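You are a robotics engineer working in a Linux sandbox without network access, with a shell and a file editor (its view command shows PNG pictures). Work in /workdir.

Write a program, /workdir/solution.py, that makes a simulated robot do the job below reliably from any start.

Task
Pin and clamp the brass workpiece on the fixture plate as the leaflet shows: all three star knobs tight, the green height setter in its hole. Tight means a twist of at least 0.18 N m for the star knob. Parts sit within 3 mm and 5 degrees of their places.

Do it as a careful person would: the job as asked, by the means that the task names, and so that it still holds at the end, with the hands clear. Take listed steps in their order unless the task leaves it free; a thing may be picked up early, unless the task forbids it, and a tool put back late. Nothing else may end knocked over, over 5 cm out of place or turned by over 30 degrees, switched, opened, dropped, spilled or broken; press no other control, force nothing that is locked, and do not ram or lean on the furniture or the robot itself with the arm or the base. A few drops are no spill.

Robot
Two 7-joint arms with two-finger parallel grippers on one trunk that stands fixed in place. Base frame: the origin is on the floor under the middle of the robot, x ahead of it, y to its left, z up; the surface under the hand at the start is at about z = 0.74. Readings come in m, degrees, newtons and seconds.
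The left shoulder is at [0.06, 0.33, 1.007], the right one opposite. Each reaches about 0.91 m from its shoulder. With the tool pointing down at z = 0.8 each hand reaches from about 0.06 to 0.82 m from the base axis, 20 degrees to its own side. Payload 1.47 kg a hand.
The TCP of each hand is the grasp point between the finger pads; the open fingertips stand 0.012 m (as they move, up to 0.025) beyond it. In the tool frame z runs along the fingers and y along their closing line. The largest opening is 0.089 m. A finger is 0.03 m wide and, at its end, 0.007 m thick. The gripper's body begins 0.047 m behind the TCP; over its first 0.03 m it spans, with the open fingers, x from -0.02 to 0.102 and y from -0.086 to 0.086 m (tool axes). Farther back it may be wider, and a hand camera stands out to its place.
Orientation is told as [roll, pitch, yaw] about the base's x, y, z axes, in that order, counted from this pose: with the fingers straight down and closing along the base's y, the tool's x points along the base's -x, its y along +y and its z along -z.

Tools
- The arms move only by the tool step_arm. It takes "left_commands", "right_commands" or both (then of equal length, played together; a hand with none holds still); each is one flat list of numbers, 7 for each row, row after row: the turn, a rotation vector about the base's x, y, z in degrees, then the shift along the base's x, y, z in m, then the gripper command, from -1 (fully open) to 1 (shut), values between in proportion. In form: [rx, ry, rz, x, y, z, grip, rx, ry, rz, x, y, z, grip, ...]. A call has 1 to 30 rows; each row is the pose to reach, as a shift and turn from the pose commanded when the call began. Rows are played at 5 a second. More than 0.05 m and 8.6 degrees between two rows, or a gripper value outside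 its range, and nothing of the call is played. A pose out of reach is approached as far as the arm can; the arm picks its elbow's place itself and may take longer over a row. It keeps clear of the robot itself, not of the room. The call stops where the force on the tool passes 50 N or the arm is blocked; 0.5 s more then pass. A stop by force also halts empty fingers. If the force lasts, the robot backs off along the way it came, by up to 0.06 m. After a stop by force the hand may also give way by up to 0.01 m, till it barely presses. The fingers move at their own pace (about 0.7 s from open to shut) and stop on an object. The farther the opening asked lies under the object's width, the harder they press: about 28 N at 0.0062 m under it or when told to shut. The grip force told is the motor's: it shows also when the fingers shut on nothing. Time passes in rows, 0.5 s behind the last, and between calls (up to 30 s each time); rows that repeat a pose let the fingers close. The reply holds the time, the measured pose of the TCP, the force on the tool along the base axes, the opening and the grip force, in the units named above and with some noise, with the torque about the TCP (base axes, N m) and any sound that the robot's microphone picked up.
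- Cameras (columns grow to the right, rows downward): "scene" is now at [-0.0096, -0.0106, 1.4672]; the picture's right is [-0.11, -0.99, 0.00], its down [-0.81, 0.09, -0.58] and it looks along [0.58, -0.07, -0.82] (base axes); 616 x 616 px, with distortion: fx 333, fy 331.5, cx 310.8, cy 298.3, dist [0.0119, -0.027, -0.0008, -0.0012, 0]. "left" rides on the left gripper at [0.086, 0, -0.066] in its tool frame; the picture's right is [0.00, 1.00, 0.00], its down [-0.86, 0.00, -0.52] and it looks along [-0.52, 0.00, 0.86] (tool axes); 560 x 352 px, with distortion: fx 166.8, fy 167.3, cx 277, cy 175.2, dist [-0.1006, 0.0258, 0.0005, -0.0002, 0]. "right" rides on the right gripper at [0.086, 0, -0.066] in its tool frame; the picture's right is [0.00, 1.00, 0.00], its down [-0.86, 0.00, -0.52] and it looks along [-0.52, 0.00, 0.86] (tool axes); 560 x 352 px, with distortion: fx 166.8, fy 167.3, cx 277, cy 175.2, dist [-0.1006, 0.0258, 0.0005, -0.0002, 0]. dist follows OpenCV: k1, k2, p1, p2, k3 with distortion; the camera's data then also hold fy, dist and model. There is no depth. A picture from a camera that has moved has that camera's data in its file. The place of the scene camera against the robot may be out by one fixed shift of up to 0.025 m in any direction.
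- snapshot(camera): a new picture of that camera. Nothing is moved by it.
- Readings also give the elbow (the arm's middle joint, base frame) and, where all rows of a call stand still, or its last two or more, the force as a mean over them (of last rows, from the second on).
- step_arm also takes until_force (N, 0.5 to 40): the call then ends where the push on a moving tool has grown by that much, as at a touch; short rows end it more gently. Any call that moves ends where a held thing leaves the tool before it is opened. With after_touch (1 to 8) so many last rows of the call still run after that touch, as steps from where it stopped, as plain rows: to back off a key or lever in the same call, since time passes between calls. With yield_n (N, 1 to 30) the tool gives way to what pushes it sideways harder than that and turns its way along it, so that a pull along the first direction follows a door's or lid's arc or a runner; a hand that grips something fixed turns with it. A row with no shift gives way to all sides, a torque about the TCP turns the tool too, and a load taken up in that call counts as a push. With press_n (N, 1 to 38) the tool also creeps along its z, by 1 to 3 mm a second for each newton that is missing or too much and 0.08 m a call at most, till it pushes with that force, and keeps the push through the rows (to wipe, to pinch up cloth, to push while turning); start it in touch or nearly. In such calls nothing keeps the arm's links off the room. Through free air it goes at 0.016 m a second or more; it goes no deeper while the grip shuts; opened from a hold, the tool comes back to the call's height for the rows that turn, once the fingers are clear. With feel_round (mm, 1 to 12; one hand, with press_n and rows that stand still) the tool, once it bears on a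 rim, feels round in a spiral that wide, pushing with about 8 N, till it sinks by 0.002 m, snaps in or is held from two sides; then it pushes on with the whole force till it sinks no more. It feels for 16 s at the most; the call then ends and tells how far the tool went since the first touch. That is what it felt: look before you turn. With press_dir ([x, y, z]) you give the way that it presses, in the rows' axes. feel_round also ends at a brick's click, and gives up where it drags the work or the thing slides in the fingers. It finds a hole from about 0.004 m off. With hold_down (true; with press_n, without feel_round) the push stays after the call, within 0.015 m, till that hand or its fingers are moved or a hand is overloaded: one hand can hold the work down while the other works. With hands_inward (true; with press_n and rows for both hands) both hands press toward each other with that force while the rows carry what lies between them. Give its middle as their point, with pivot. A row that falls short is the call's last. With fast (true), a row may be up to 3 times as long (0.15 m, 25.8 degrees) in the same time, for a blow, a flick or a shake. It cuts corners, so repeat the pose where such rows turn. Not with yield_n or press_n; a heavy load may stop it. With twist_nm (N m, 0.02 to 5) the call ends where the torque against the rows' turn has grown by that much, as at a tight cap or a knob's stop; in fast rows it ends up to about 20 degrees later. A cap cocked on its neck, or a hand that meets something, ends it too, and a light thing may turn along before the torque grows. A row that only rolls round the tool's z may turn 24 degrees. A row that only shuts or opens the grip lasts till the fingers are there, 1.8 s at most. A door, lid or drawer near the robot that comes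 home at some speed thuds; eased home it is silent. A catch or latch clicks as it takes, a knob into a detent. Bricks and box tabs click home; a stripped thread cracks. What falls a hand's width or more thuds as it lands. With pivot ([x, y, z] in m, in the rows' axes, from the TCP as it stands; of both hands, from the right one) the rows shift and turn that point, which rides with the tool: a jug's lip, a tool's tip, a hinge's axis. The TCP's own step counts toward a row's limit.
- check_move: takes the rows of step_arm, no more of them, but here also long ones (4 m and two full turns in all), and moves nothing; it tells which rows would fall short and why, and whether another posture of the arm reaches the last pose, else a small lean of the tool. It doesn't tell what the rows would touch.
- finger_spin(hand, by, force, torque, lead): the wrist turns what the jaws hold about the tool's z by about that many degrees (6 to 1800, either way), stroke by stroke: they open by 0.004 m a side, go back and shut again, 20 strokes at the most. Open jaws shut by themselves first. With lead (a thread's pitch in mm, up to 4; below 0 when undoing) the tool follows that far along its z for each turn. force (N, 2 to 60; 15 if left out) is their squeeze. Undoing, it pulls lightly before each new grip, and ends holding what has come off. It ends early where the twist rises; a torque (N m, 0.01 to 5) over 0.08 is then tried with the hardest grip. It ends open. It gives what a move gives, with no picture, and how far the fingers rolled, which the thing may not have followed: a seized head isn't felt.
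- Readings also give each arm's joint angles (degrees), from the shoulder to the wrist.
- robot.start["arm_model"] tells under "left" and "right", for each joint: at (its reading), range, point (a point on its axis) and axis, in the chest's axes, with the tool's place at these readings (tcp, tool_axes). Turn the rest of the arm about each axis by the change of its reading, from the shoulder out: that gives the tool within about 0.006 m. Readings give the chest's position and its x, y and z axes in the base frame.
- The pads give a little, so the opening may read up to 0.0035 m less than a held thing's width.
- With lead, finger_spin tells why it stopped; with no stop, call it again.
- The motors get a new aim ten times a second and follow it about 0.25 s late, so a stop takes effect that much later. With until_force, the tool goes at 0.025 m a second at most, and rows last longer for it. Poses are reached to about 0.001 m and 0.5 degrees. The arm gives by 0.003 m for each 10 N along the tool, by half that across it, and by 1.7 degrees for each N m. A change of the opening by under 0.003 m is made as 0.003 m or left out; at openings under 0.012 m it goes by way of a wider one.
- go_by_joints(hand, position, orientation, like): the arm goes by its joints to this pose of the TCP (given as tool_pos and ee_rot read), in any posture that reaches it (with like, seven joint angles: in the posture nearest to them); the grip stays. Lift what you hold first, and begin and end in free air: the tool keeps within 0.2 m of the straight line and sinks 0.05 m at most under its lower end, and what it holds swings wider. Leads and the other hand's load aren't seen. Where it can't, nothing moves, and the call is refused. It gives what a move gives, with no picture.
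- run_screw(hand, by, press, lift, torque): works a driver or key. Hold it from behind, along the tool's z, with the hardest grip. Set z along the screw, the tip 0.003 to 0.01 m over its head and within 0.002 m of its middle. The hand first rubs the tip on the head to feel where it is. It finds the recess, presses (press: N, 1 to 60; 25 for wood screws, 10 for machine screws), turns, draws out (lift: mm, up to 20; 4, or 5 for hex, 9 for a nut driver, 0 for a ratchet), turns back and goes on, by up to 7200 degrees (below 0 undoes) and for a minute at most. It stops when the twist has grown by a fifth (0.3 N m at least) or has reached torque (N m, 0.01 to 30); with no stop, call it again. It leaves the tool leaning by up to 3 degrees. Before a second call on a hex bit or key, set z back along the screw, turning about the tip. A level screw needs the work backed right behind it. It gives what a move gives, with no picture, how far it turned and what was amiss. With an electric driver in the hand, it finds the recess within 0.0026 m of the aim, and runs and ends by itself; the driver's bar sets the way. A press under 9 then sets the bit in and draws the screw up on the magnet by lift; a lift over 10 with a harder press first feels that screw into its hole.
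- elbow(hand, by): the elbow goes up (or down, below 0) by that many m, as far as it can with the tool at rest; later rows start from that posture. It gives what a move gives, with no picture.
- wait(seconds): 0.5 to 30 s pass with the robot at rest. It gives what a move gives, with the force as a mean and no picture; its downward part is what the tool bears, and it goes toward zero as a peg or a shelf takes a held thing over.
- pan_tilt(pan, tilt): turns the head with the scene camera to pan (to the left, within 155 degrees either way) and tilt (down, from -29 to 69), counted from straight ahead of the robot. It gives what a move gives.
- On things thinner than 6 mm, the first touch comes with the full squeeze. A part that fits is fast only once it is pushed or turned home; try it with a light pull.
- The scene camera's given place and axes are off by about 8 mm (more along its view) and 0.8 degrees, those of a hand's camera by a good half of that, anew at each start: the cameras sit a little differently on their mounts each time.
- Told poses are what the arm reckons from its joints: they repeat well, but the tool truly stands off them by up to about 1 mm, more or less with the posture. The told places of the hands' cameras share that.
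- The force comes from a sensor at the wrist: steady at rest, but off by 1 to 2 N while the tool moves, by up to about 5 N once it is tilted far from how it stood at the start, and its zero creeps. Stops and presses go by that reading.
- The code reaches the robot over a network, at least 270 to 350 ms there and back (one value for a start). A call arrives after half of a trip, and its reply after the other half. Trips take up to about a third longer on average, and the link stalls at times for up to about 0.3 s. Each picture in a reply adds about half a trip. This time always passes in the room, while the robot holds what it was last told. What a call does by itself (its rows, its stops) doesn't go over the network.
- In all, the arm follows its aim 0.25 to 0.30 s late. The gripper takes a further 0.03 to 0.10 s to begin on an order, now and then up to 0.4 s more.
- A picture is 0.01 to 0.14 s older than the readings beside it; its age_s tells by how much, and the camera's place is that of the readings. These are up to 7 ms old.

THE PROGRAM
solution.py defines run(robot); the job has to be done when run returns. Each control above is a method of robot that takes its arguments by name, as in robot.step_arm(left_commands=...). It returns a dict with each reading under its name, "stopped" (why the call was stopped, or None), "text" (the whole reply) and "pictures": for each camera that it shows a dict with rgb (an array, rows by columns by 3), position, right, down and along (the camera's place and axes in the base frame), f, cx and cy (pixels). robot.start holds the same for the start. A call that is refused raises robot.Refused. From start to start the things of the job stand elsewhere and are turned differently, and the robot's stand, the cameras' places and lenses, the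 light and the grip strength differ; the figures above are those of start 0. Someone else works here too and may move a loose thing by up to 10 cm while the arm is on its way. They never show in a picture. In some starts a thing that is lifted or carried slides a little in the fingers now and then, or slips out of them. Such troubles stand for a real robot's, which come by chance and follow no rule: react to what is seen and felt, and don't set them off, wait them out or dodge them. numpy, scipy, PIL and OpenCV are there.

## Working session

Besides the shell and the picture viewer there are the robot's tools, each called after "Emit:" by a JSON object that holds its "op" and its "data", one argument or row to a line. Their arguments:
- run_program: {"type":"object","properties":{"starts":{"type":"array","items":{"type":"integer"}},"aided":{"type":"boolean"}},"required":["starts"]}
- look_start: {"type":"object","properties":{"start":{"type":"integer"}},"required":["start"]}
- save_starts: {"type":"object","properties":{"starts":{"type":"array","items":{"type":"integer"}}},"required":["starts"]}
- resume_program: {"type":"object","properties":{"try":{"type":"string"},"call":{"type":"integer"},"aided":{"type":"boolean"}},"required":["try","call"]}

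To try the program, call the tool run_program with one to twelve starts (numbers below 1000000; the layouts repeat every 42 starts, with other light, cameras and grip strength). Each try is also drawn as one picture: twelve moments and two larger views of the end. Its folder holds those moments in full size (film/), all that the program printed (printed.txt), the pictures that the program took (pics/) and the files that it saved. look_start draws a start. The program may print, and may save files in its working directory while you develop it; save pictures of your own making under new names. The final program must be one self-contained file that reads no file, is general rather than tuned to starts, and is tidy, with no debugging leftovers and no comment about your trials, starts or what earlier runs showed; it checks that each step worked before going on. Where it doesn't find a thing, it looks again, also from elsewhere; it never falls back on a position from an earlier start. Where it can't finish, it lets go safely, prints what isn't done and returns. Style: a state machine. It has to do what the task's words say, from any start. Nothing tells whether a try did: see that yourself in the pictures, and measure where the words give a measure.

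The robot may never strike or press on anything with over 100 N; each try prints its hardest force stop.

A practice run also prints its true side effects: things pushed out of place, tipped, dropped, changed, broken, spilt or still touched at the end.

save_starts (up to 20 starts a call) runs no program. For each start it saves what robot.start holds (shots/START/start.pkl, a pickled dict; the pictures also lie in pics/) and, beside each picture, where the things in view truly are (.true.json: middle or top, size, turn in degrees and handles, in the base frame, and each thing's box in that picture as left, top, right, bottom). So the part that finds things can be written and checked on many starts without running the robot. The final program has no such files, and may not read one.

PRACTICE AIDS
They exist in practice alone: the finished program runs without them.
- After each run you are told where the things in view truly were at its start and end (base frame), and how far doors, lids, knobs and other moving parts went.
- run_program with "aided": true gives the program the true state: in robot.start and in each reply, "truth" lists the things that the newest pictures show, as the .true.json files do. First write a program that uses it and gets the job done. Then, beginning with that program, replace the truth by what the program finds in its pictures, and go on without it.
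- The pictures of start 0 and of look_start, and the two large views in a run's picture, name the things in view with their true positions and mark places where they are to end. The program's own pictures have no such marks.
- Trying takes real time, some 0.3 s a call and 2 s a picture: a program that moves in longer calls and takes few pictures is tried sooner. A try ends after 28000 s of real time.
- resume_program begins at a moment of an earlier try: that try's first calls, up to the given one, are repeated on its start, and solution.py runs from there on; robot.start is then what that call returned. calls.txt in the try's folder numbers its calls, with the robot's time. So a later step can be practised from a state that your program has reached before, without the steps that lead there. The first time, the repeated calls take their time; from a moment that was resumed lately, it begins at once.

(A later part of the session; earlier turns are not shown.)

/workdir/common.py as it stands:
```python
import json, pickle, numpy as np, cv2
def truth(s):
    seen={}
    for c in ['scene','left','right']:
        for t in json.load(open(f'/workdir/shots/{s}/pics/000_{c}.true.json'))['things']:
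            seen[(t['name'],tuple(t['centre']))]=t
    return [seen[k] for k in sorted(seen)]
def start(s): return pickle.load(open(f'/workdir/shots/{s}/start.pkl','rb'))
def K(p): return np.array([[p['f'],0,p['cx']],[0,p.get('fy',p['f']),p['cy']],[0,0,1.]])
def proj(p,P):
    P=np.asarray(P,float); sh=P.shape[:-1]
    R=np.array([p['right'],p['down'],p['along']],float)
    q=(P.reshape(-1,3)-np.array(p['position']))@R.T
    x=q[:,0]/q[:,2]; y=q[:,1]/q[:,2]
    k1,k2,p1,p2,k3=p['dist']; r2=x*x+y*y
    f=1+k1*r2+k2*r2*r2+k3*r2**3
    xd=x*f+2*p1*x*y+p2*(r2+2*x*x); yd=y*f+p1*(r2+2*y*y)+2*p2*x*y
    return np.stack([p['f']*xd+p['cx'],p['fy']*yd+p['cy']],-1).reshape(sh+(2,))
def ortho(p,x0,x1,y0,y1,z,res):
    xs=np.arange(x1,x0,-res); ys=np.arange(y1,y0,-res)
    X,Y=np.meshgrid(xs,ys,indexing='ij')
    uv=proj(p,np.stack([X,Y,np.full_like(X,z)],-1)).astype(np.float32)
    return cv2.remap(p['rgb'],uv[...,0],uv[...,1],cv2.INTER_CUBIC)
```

```bash
cd /workdir; d=$(ls -d runs/*_start1 | tail -1); echo $d; grep -v "name" $d/log.txt | sed 's/ F \[.*stop/ /' | cut -c1-170; python3 - <<E
from common import *
import glob
fs=sorted(glob.glob('$d/snap_*.pkl'))
P=[pickle.load(open(f,'rb'))['rgb'] for f in fs]
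ims=[p[::-1,::-1] if p.shape[0]==352 else p[60:412,30:590] for p in P[1:]]
while len(ims)%3: ims.append(ims[0]*0)
cv2.imwrite('v/a.png',np.vstack([np.hstack(ims[i*3:i*3+3]) for i in range(len(ims)//3)])[...,::-1])
E
```

```text
runs/008_start1
t=2.0 right -> [ 0.4  -0.35  0.95] [0. 0. 0.] err mm [-0.4 -0.2 -0.1] deg [ 0.2 -0.1 -0.1]   
t=4.7 left -> [0.5675 0.04   0.876 ] [0. 0. 0.] err mm [ 0.   0.3 -0.1] deg [ 0.   0.  -0.1]   
N 5.8 [0. 0. 0.] 1 0 {} [ 0.1 -0.1  0.1] [0.0, 0.0, -0.1]
N 6.9 [0. 0. 0.] 1 0 {} [ 0.1 -0.1  0.1] [0.0, 0.0, -0.1]
N 8.0 [0. 0. 0.] 1 0 {} [ 0.1 -0.1  0.1] [0.0, 0.0, -0.1]
N 9.1 [0.3 0.  0. ] 1 0 {} [-0.2 -0.1  0.1] [0.0, 0.0, -0.1]
N 10.2 [0.3 0.  0. ] 1 0 {} [ 0.7 -0.4  0.1] [0.0, 0.0, -0.1]
N 11.4 [0.3 0.  0. ] 1 0 {} [ 0.3 -0.4  0.1] [0.0, 0.0, -0.1]
N 12.5 [ 0. -1.  0.] 1 0 {} [ 0.2 -0.3  0.1] [0.0, 0.0, -0.1]
N 13.7 [ 0. -1.  0.] 1 0 {} [-0.1 -0.5 -0.1] [0.0, 0.0, -0.1]
N 14.8 [ 0. -1.  0.] 1 0 {} [-0.1 -0.4  0. ] [0.0, 0.0, -0.1]
N 16.0 [ 0.  0. -5.] 1 0 {} [ 0.  -0.2  0. ] [0.0, 0.0, -0.1]
N 17.1 [ 0.  0. -5.] 1 0 {} [ 0.4 -0.6 -0.3] [0.0, 0.0, -0.1]
N 18.3 [ 0.  0. -5.] 1 0 {} [ 0.3 -0.6 -0.3] [0.0, 0.0, -0.1]
N wait [ 0.5 -0.6  0.1]
N 22.0 [  0.   0. -10.] 5 0 {'until_force': 8} [ 0.1 -0.8  0.2] [0.0, 0.0, -0.1]
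N 24.0 [  0.   0. -10.] 5 0 {'until_force': 8} [ 0.3 -0.9 -0.2] [0.0, 0.0, -0.1]
N 26.1 [  0.   0. -10.] 5 0 {'until_force': 8} [ 0.2 -0.5  0. ] [0.0, 0.0, -0.1]
N 27.6 [ 0.  0. 15.] 1 2 {} [ 0.3 -0.5  0.7] [0.0, 0.0, -0.1]
N 29.2 [ 0.  0. 15.] 1 2 {} [0.1 0.2 0.3] [0.0, 0.0, -0.1]
N 30.7 [ 0.  0. 15.] 1 2 {} [-0.5 -0.4  0.5] [0.0, 0.0, -0.1]
N 32.6 [50. 50.  0.] 3 2 {} [ 0.1  0.  -0.4] [0.0, 0.0, -0.1]
N 34.5 [-50.  50.   0.] 3 2 {} [ 0.2 -0.4 -0.1] [0.0, 0.0, -0.1]
N 36.4 [50. 50.  0.] 3 2 {} [ 0.3 -0.1  0.1] [0.0, 0.0, -0.1]
N 38.3 [-50.  50.   0.] 3 2 {} [ 0.  -0.4 -0.3] [0.0, 0.0, -0.1]
t=40.5 left -> [0.42 0.25 0.98] [0. 0. 0.] err mm [0.2 0.1 0.2] deg [ 0.1 -0.1 -0.1]   
t=43.2 right -> [ 0.456 -0.173  0.854] [0. 0. 0.] err mm [ 0.7 -0.4  0.1] deg [-0.1  0.2 -0.1]   
t=44.5 right -> [ 0.456 -0.173  0.804] [0. 0. 0.] err mm [-0.8  0.2 -0.8] deg [ 0.   0.1 -0.1]   
t=47.6 right -> [ 0.456 -0.173  0.804] [  0.   0. -60.] err mm [ 0.8 -0.2  0.8] deg [-0.  -0.1  0.2]   
t=50.7 right -> [ 0.456 -0.173  0.804] [   0.    0. -120.] err mm [-0.8  0.  -0.3] deg [ 0.1  0.1 -0.2]   
t=53.7 right -> [ 0.456 -0.173  0.804] [   0.    0. -180.] err mm [0.7 0.3 0.1] deg [-0.1  0.1  0. ]   
t=57.5 right -> [ 0.456 -0.173  0.904] [  0.   0. -90.] err mm [-0.1  0.1  0.3] deg [-0.2 -0.3  0.2]   
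t=59.6 right -> [ 0.47 -0.05  0.92] [  0.  45. -90.] err mm [ 0.3 -0.4  0.5] deg [ 0.   0.4 -0. ]   
[144.0, -3.8, -122.7, 131.8, 59.9, 45.8, -112.6] [0.1239, -0.3218, 1.2979]
t=61.6 right -> [ 0.47 -0.05  0.92] [-45.   0. 180.] err mm [ 0.   0.1 -0.5] deg [ 0.2 -0.3 -0.3]   
[149.0, -3.1, -127.7, 132.3, 61.6, 45.6, -24.1] [0.1219, -0.3191, 1.298]
t=63.5 right -> [ 0.47 -0.05  0.92] [ -0. -45.  90.] err mm [-0.9  0.2 -0.6] deg [ 0.2 -0.1  0.3]   
[144.3, -3.6, -122.9, 132.2, 60.5, 45.7, 66.3] [0.1241, -0.3222, 1.2981]
t=65.3 right -> [ 0.4691 -0.0498  0.9194] [ -0.2 -45.2  90.4] err mm [0.8 0.  0.2] deg [ 0.  -0.1  0. ]   
t=67.5 left -> [0.47 0.07 0.95] [-45.   0.   0.] err mm [0.7 0.  0.1] deg [ 0.1  0.3 -0.1]   
[105.7, -31.0, -82.1, 135.3, 20.1, 33.8, -175.2] [0.1489, 0.4549, 1.2621]
t=71.2 left -> [0.47 0.07 0.95] [-0. 45. 90.] err mm [-0.2  0.5 -0.5] deg [0.2 0.1 0.7]   
[99.2, -16.2, -77.6, 134.0, 42.1, 40.2, -100.2] [0.122, 0.392, 1.2909]
t=73.6 left -> [0.47 0.07 0.95] [ 45.   0. 180.] err mm [-0.8 -0.6  1.2] deg [ 0.1 -0.2 -0.3]   
[85.5, -6.5, -66.4, 132.3, 52.7, 47.7, -18.0] [0.1072, 0.3459, 1.2999]
t=76.0 left -> [0.47 0.07 0.95] [  0. -45. -90.] err mm [ 0.9 -0.3 -0.3] deg [ 0.2 -0.1  0.3]   
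[76.5, -4.5, -58.0, 132.2, 55.1, 48.8, 71.0] [0.1041, 0.3361, 1.3012]
```

View /workdir/v/a.png

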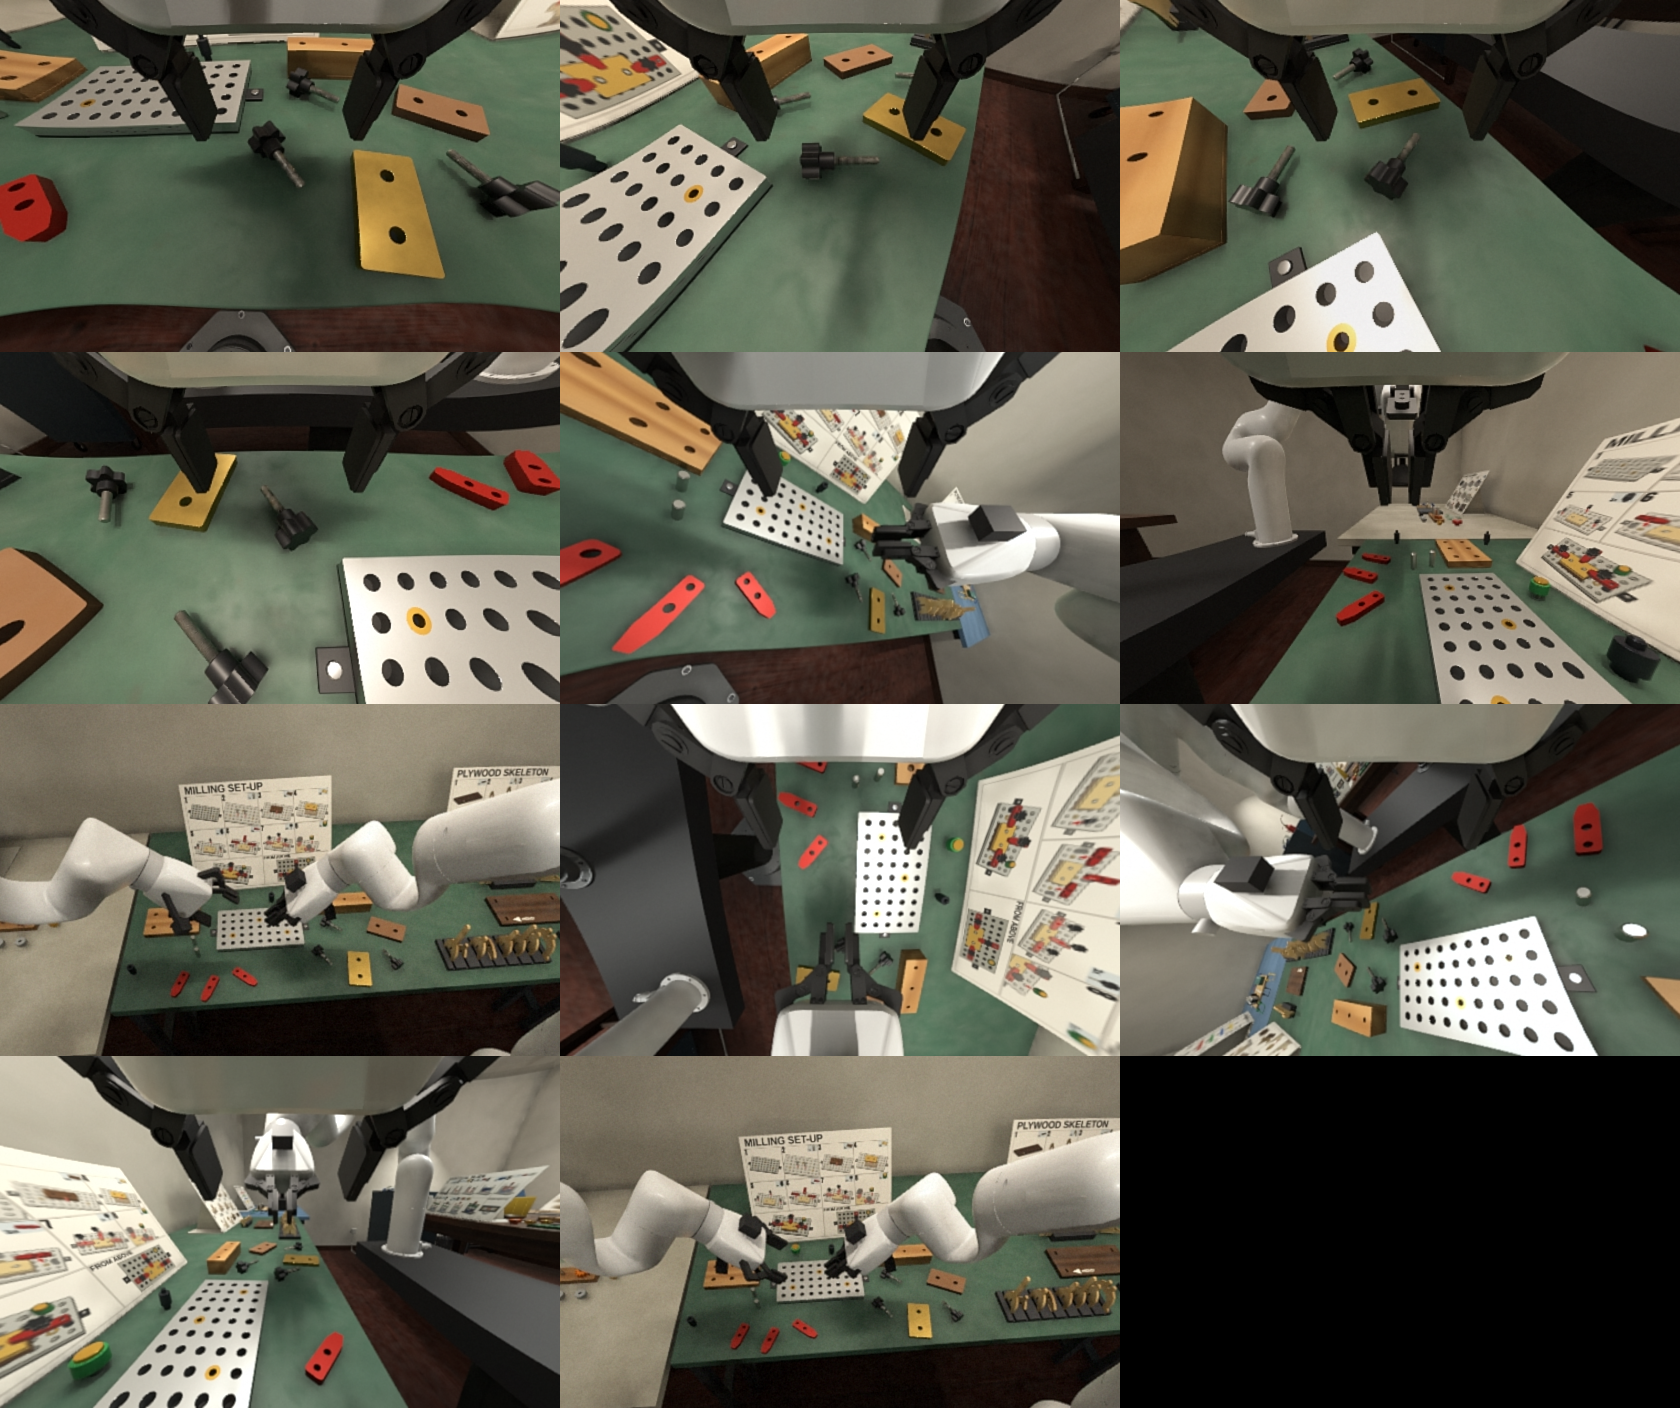

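```bash
cd /workdir
mkdir -p src; cat > src/a_geometry.py <<'E'
"""Milling set-up: pin and clamp a brass workpiece on a fixture plate with two arms.

The hand cameras are calibrated on the plate's hole grid. Parts are found by fitting
their shapes to the pictures, stood upright by a handover where they lie, measured in
the fingers over their holes and lowered under force control. Every step is checked.
"""
import itertools

import cv2
import numpy as np
from scipy.optimize import least_squares
from scipy.spatial.transform import Rotation

cv2.setNumThreads(1)

# ---------------------------------------------------------------- geometry

MM = 0.001
X, Y, Z = np.eye(3)


def unit(v):
    return v / (np.linalg.norm(v, axis=-1, keepdims=True) + 1e-12)


def turn(axis, degrees):
    return cv2.Rodrigues(np.asarray(axis, float) * np.radians(degrees))[0]


def turn_vector(matrix):
    return Rotation.from_matrix(matrix).as_rotvec(degrees=True)


def angle_between(a, b):
    return np.degrees(np.arccos(np.clip(unit(a) @ unit(b), -1, 1)))


def swing(a, b):
    """The shortest turn that takes direction a to direction b."""
    axis = np.cross(a, b)
    if np.linalg.norm(axis) < 1e-9:
        axis = np.cross(a, X if abs(a[0]) < 0.9 else Y)
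    return turn(unit(axis), angle_between(a, b))


def circle(radius, count=24):
    a = np.arange(count) * 2 * np.pi / count
    return radius * np.c_[np.cos(a), np.sin(a)]


def rectangle(length, width):
    return np.array([[1, -1], [1, 1], [-1, 1], [-1, -1]]) * [length / 2, width / 2]


def at_height(points, z):
    return np.c_[points, np.full(len(points), z)]


def lattice(*axes):
    return np.stack(np.meshgrid(*axes, indexing="ij"), -1).reshape(-1, len(axes))


class Pose:
    """A rigid motion; calling it maps points."""

    def __init__(self, p=(0, 0, 0), R=None):
        self.p = np.array(p, float)
        self.R = np.eye(3) if R is None else np.array(R, float)

    def __call__(self, points):
        return np.asarray(points) @ self.R.T + self.p

    def __matmul__(self, other):
        return Pose(self(other.p), self.R @ other.R)

    @property
    def inverse(self):
        return Pose(-self.R.T @ self.p, self.R.T)

    @property
    def axis(self):
        return self.R[:, 2]

    def shifted(self, by):
        return Pose(self.p + by, self.R)

    def turned(self, matrix, about):
        return Pose(about + matrix @ (self.p - about), matrix @ self.R)


class Solid:
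    """A convex prism along z, given in millimetres."""

    def __init__(self, outline, low, high, colour):
        self.outline = np.array(outline, float) * MM
        self.low, self.high, self.colour = low * MM, high * MM, colour
        self.sides = np.roll(self.outline, -1, 0) - self.outline
        self.normals = unit(self.sides[:, ::-1] * [1, -1])
        self.planes = np.r_[at_height(self.normals, 0), [Z, -Z]]
        self.limits = np.r_[(self.normals * self.outline).sum(1), self.high, -self.low]

    def depth(self, points):
        """How far points lie inside; below zero outside."""
        return (self.limits - points @ self.planes.T).min(-1)

    def hides(self, eye, points):
        rate = (eye - points) @ self.planes.T
        room = self.limits - 0.1 * MM - points @ self.planes.T
        ratio = room / np.where(np.abs(rate) < 1e-12, 1e-12, rate)
        enters = np.where(rate < 0, ratio, 0).max(-1)
        leaves = np.where(rate >= 0, ratio, 1).min(-1)
        return leaves > np.maximum(enters, 0)

    def rim(self, step):
        """Evenly spaced points round the outline, with their tangents."""
        lengths = np.linalg.norm(self.sides, axis=1)
        ends = np.cumsum(lengths)
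        count = max(12, int(ends[-1] / step))
        way = (np.arange(count) + 0.5) * ends[-1] / count
        side = np.searchsorted(ends, way)
        tangents = unit(self.sides)[side]
        return self.outline[side] + tangents * (way - ends[side] + lengths[side])[:, None], tangents


class Shape:
    """A union of solids with through holes: its edges as seen, and points on its skin."""

    def __init__(self, name, solids, holes=(), step=2.0, round_=False):
        self.name, self.solids, self.round, self.step = name, solids, round_, step * MM
        self.holes = np.array(holes, float).reshape(-1, 3) * MM
        self.height = max(s.high for s in solids)
        corners = np.concatenate([s.outline for s in solids])
        self.centre = np.r_[(corners.min(0) + corners.max(0)) / 2, self.height / 2]
        rims, skin = [], []
        for solid in solids:
            flat, along = solid.rim(self.step)
            outward = at_height(along[:, ::-1] * [1, -1], 0)
            inner = lattice(*(np.arange(a + self.step / 2, b, self.step * 1.5)
                              for a, b in zip(solid.outline.min(0), solid.outline.max(0))))
            inner = inner[solid.depth(at_height(inner, (solid.low + solid.high) / 2)) > 0]
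            for x, y, radius in self.holes:
                inner = inner[np.hypot(*(inner - [x, y]).T) > radius + MM]
            for z, way in ((solid.low, -Z), (solid.high, Z)):
                points = at_height(flat, z)
                rims.append(np.c_[points, at_height(along, 0)][self.free(points + 0.2 * MM * outward)
                                                               & self.free(points + 0.2 * MM * way)])
                skin.append(np.c_[at_height(inner, z), np.tile([*way, solid.colour], (len(inner), 1))])
            for z in self.levels(solid, 1.5 * self.step):
                skin.append(np.c_[at_height(flat, z), outward, np.full(len(flat), solid.colour)])
        for (x, y, radius), z in itertools.product(self.holes, (0, self.height)):
            ring = circle(1, 20)
            rims.append(np.c_[at_height(ring * radius + [x, y], z), at_height(ring[:, ::-1] * [-1, 1], 0)])
        self.rims = np.concatenate(rims)
        skin = np.concatenate(skin)
        skin = skin[self.free(skin[:, :3] + 0.2 * MM * skin[:, 3:6])]
        self.skin, self.normals, self.colours = skin[:, :3], skin[:, 3:6], skin[:, 6].astype(int)
        self.cloud = np.r_[self.skin, self.rims[:, :3]]
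        self.radius = np.linalg.norm(self.cloud - self.centre, axis=1).max()

    @staticmethod
    def levels(solid, step):
        count = max(1, round((solid.high - solid.low) / step))
        return solid.low + (np.arange(count) + 0.5) * (solid.high - solid.low) / count

    def free(self, points):
        return ~np.any([s.depth(points) > 0 for s in self.solids], 0)

    def hides(self, eye, points):
        return np.any([s.hides(eye, points) for s in self.solids], 0)

    def edges(self, eye):
        """Points and tangents of the rims and flanks that show from an eye in the shape's frame."""
        found = [self.rims]
        for solid in self.solids:
            facing = ((eye[:2] - solid.outline) * solid.normals).sum(1) > 0
            for corner in solid.outline[facing != np.roll(facing, 1)]:
                found.append([[*corner, z, 0, 0, 1] for z in self.levels(solid, self.step)])
        found = np.concatenate(found)
        found = found[~self.hides(eye, found[:, :3])]
        return found[:, :3], found[:, 3:]
E
cat > t3.py <<'E'
from common import *
import glob
from scipy.spatial.transform import Rotation as Rot
CAL={(0,'left'):[-0.88,-1.49,-3.07,0.26,-0.105,-0.163],(0,'right'):[0.31,4.87,-10.14,0.26,-0.13,0.31],(1,'left'):[-0.6,-0.5,-9.16,0.272,0.329,-0.07],(1,'right'):[-1.5,-0.21,1.07,-0.211,-0.113,-0.256]}
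def load(f,s):
    p=pickle.load(open(f,'rb')); h='left' if 'left' in f else 'right'; x=np.array(CAL[s,h])
    A=np.array([p['right'],p['down'],p['along']]); p['position']=p['position']+A.T@x[:3]/1000
    p['right'],p['down'],p['along']=Rot.from_rotvec(x[3:],degrees=True).as_matrix()@A
    return p
def plane(p,o,u,v,a,b,res=0.0002):
    U,V=np.meshgrid(np.arange(-a,a,res),np.arange(b,-b,-res))
    uv=proj(p,np.array(o)+U[...,None]*np.array(u)+V[...,None]*np.array(v)).astype(np.float32)
    im=cv2.remap(p['rgb'],uv[...,0],uv[...,1],cv2.INTER_CUBIC)
    im=(255*(im/255.)**0.6).astype(np.uint8)
    for k in np.arange(-0.1,0.1,0.01):
        for l in np.arange(-0.1,0.1,0.01):
            cv2.circle(im,(int(round((k+a)/res)),int(round((l+b)/res))),3 if abs(k)+abs(l)<1e-6 else 1,(255,0,255),-1)
    return im
def d(a): return np.array([np.cos(np.radians(a)),np.sin(np.radians(a)),0])
if __name__=='__main__':
    A=sorted(glob.glob('runs/005_start0/snap*')); B=sorted(glob.glob('runs/007_start1/snap*')); C=sorted(glob.glob('runs/008_start1/snap*'))
    ims=[plane(load(B[-1],1),[0.407,0.199,0.75],d(158),d(248),0.06,0.035),
     plane(load(C[2],1),[0.456,-0.173,0.754],d(31),d(121),0.06,0.035),
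     plane(load(A[12],0),[0.386,0.086,0.75],d(-96),d(-6),0.06,0.035),
     plane(load(A[13],0),[0.594,0.143,0.753],d(-69),d(21),0.06,0.035),
     plane(load(A[14],0),[0.652,0.257,0.749],d(1),d(91),0.06,0.035),
     plane(load(A[4],0),[0.629,0.079,0.761],d(-50),[0,0,1],0.06,0.035),
     plane(load(C[4],1),[0.558,-0.214,0.754],d(50),d(140),0.06,0.035),
     plane(load(A[9],0),[0.39,-0.052,0.754]+0.02*d(1),d(91),[0,0,1],0.06,0.035),
     plane(load(A[7],0),[0.5185+0.04,-0.011+0.08,0.756],d(-90),d(0),0.06,0.035)]
    cv2.imwrite('v/a.png',np.vstack([np.hstack([i[:350,:600] for i in ims[i*3:i*3+3]]) for i in range(3)])[...,::-1])
E
python3 t3.py
```

```text
(no output)
```

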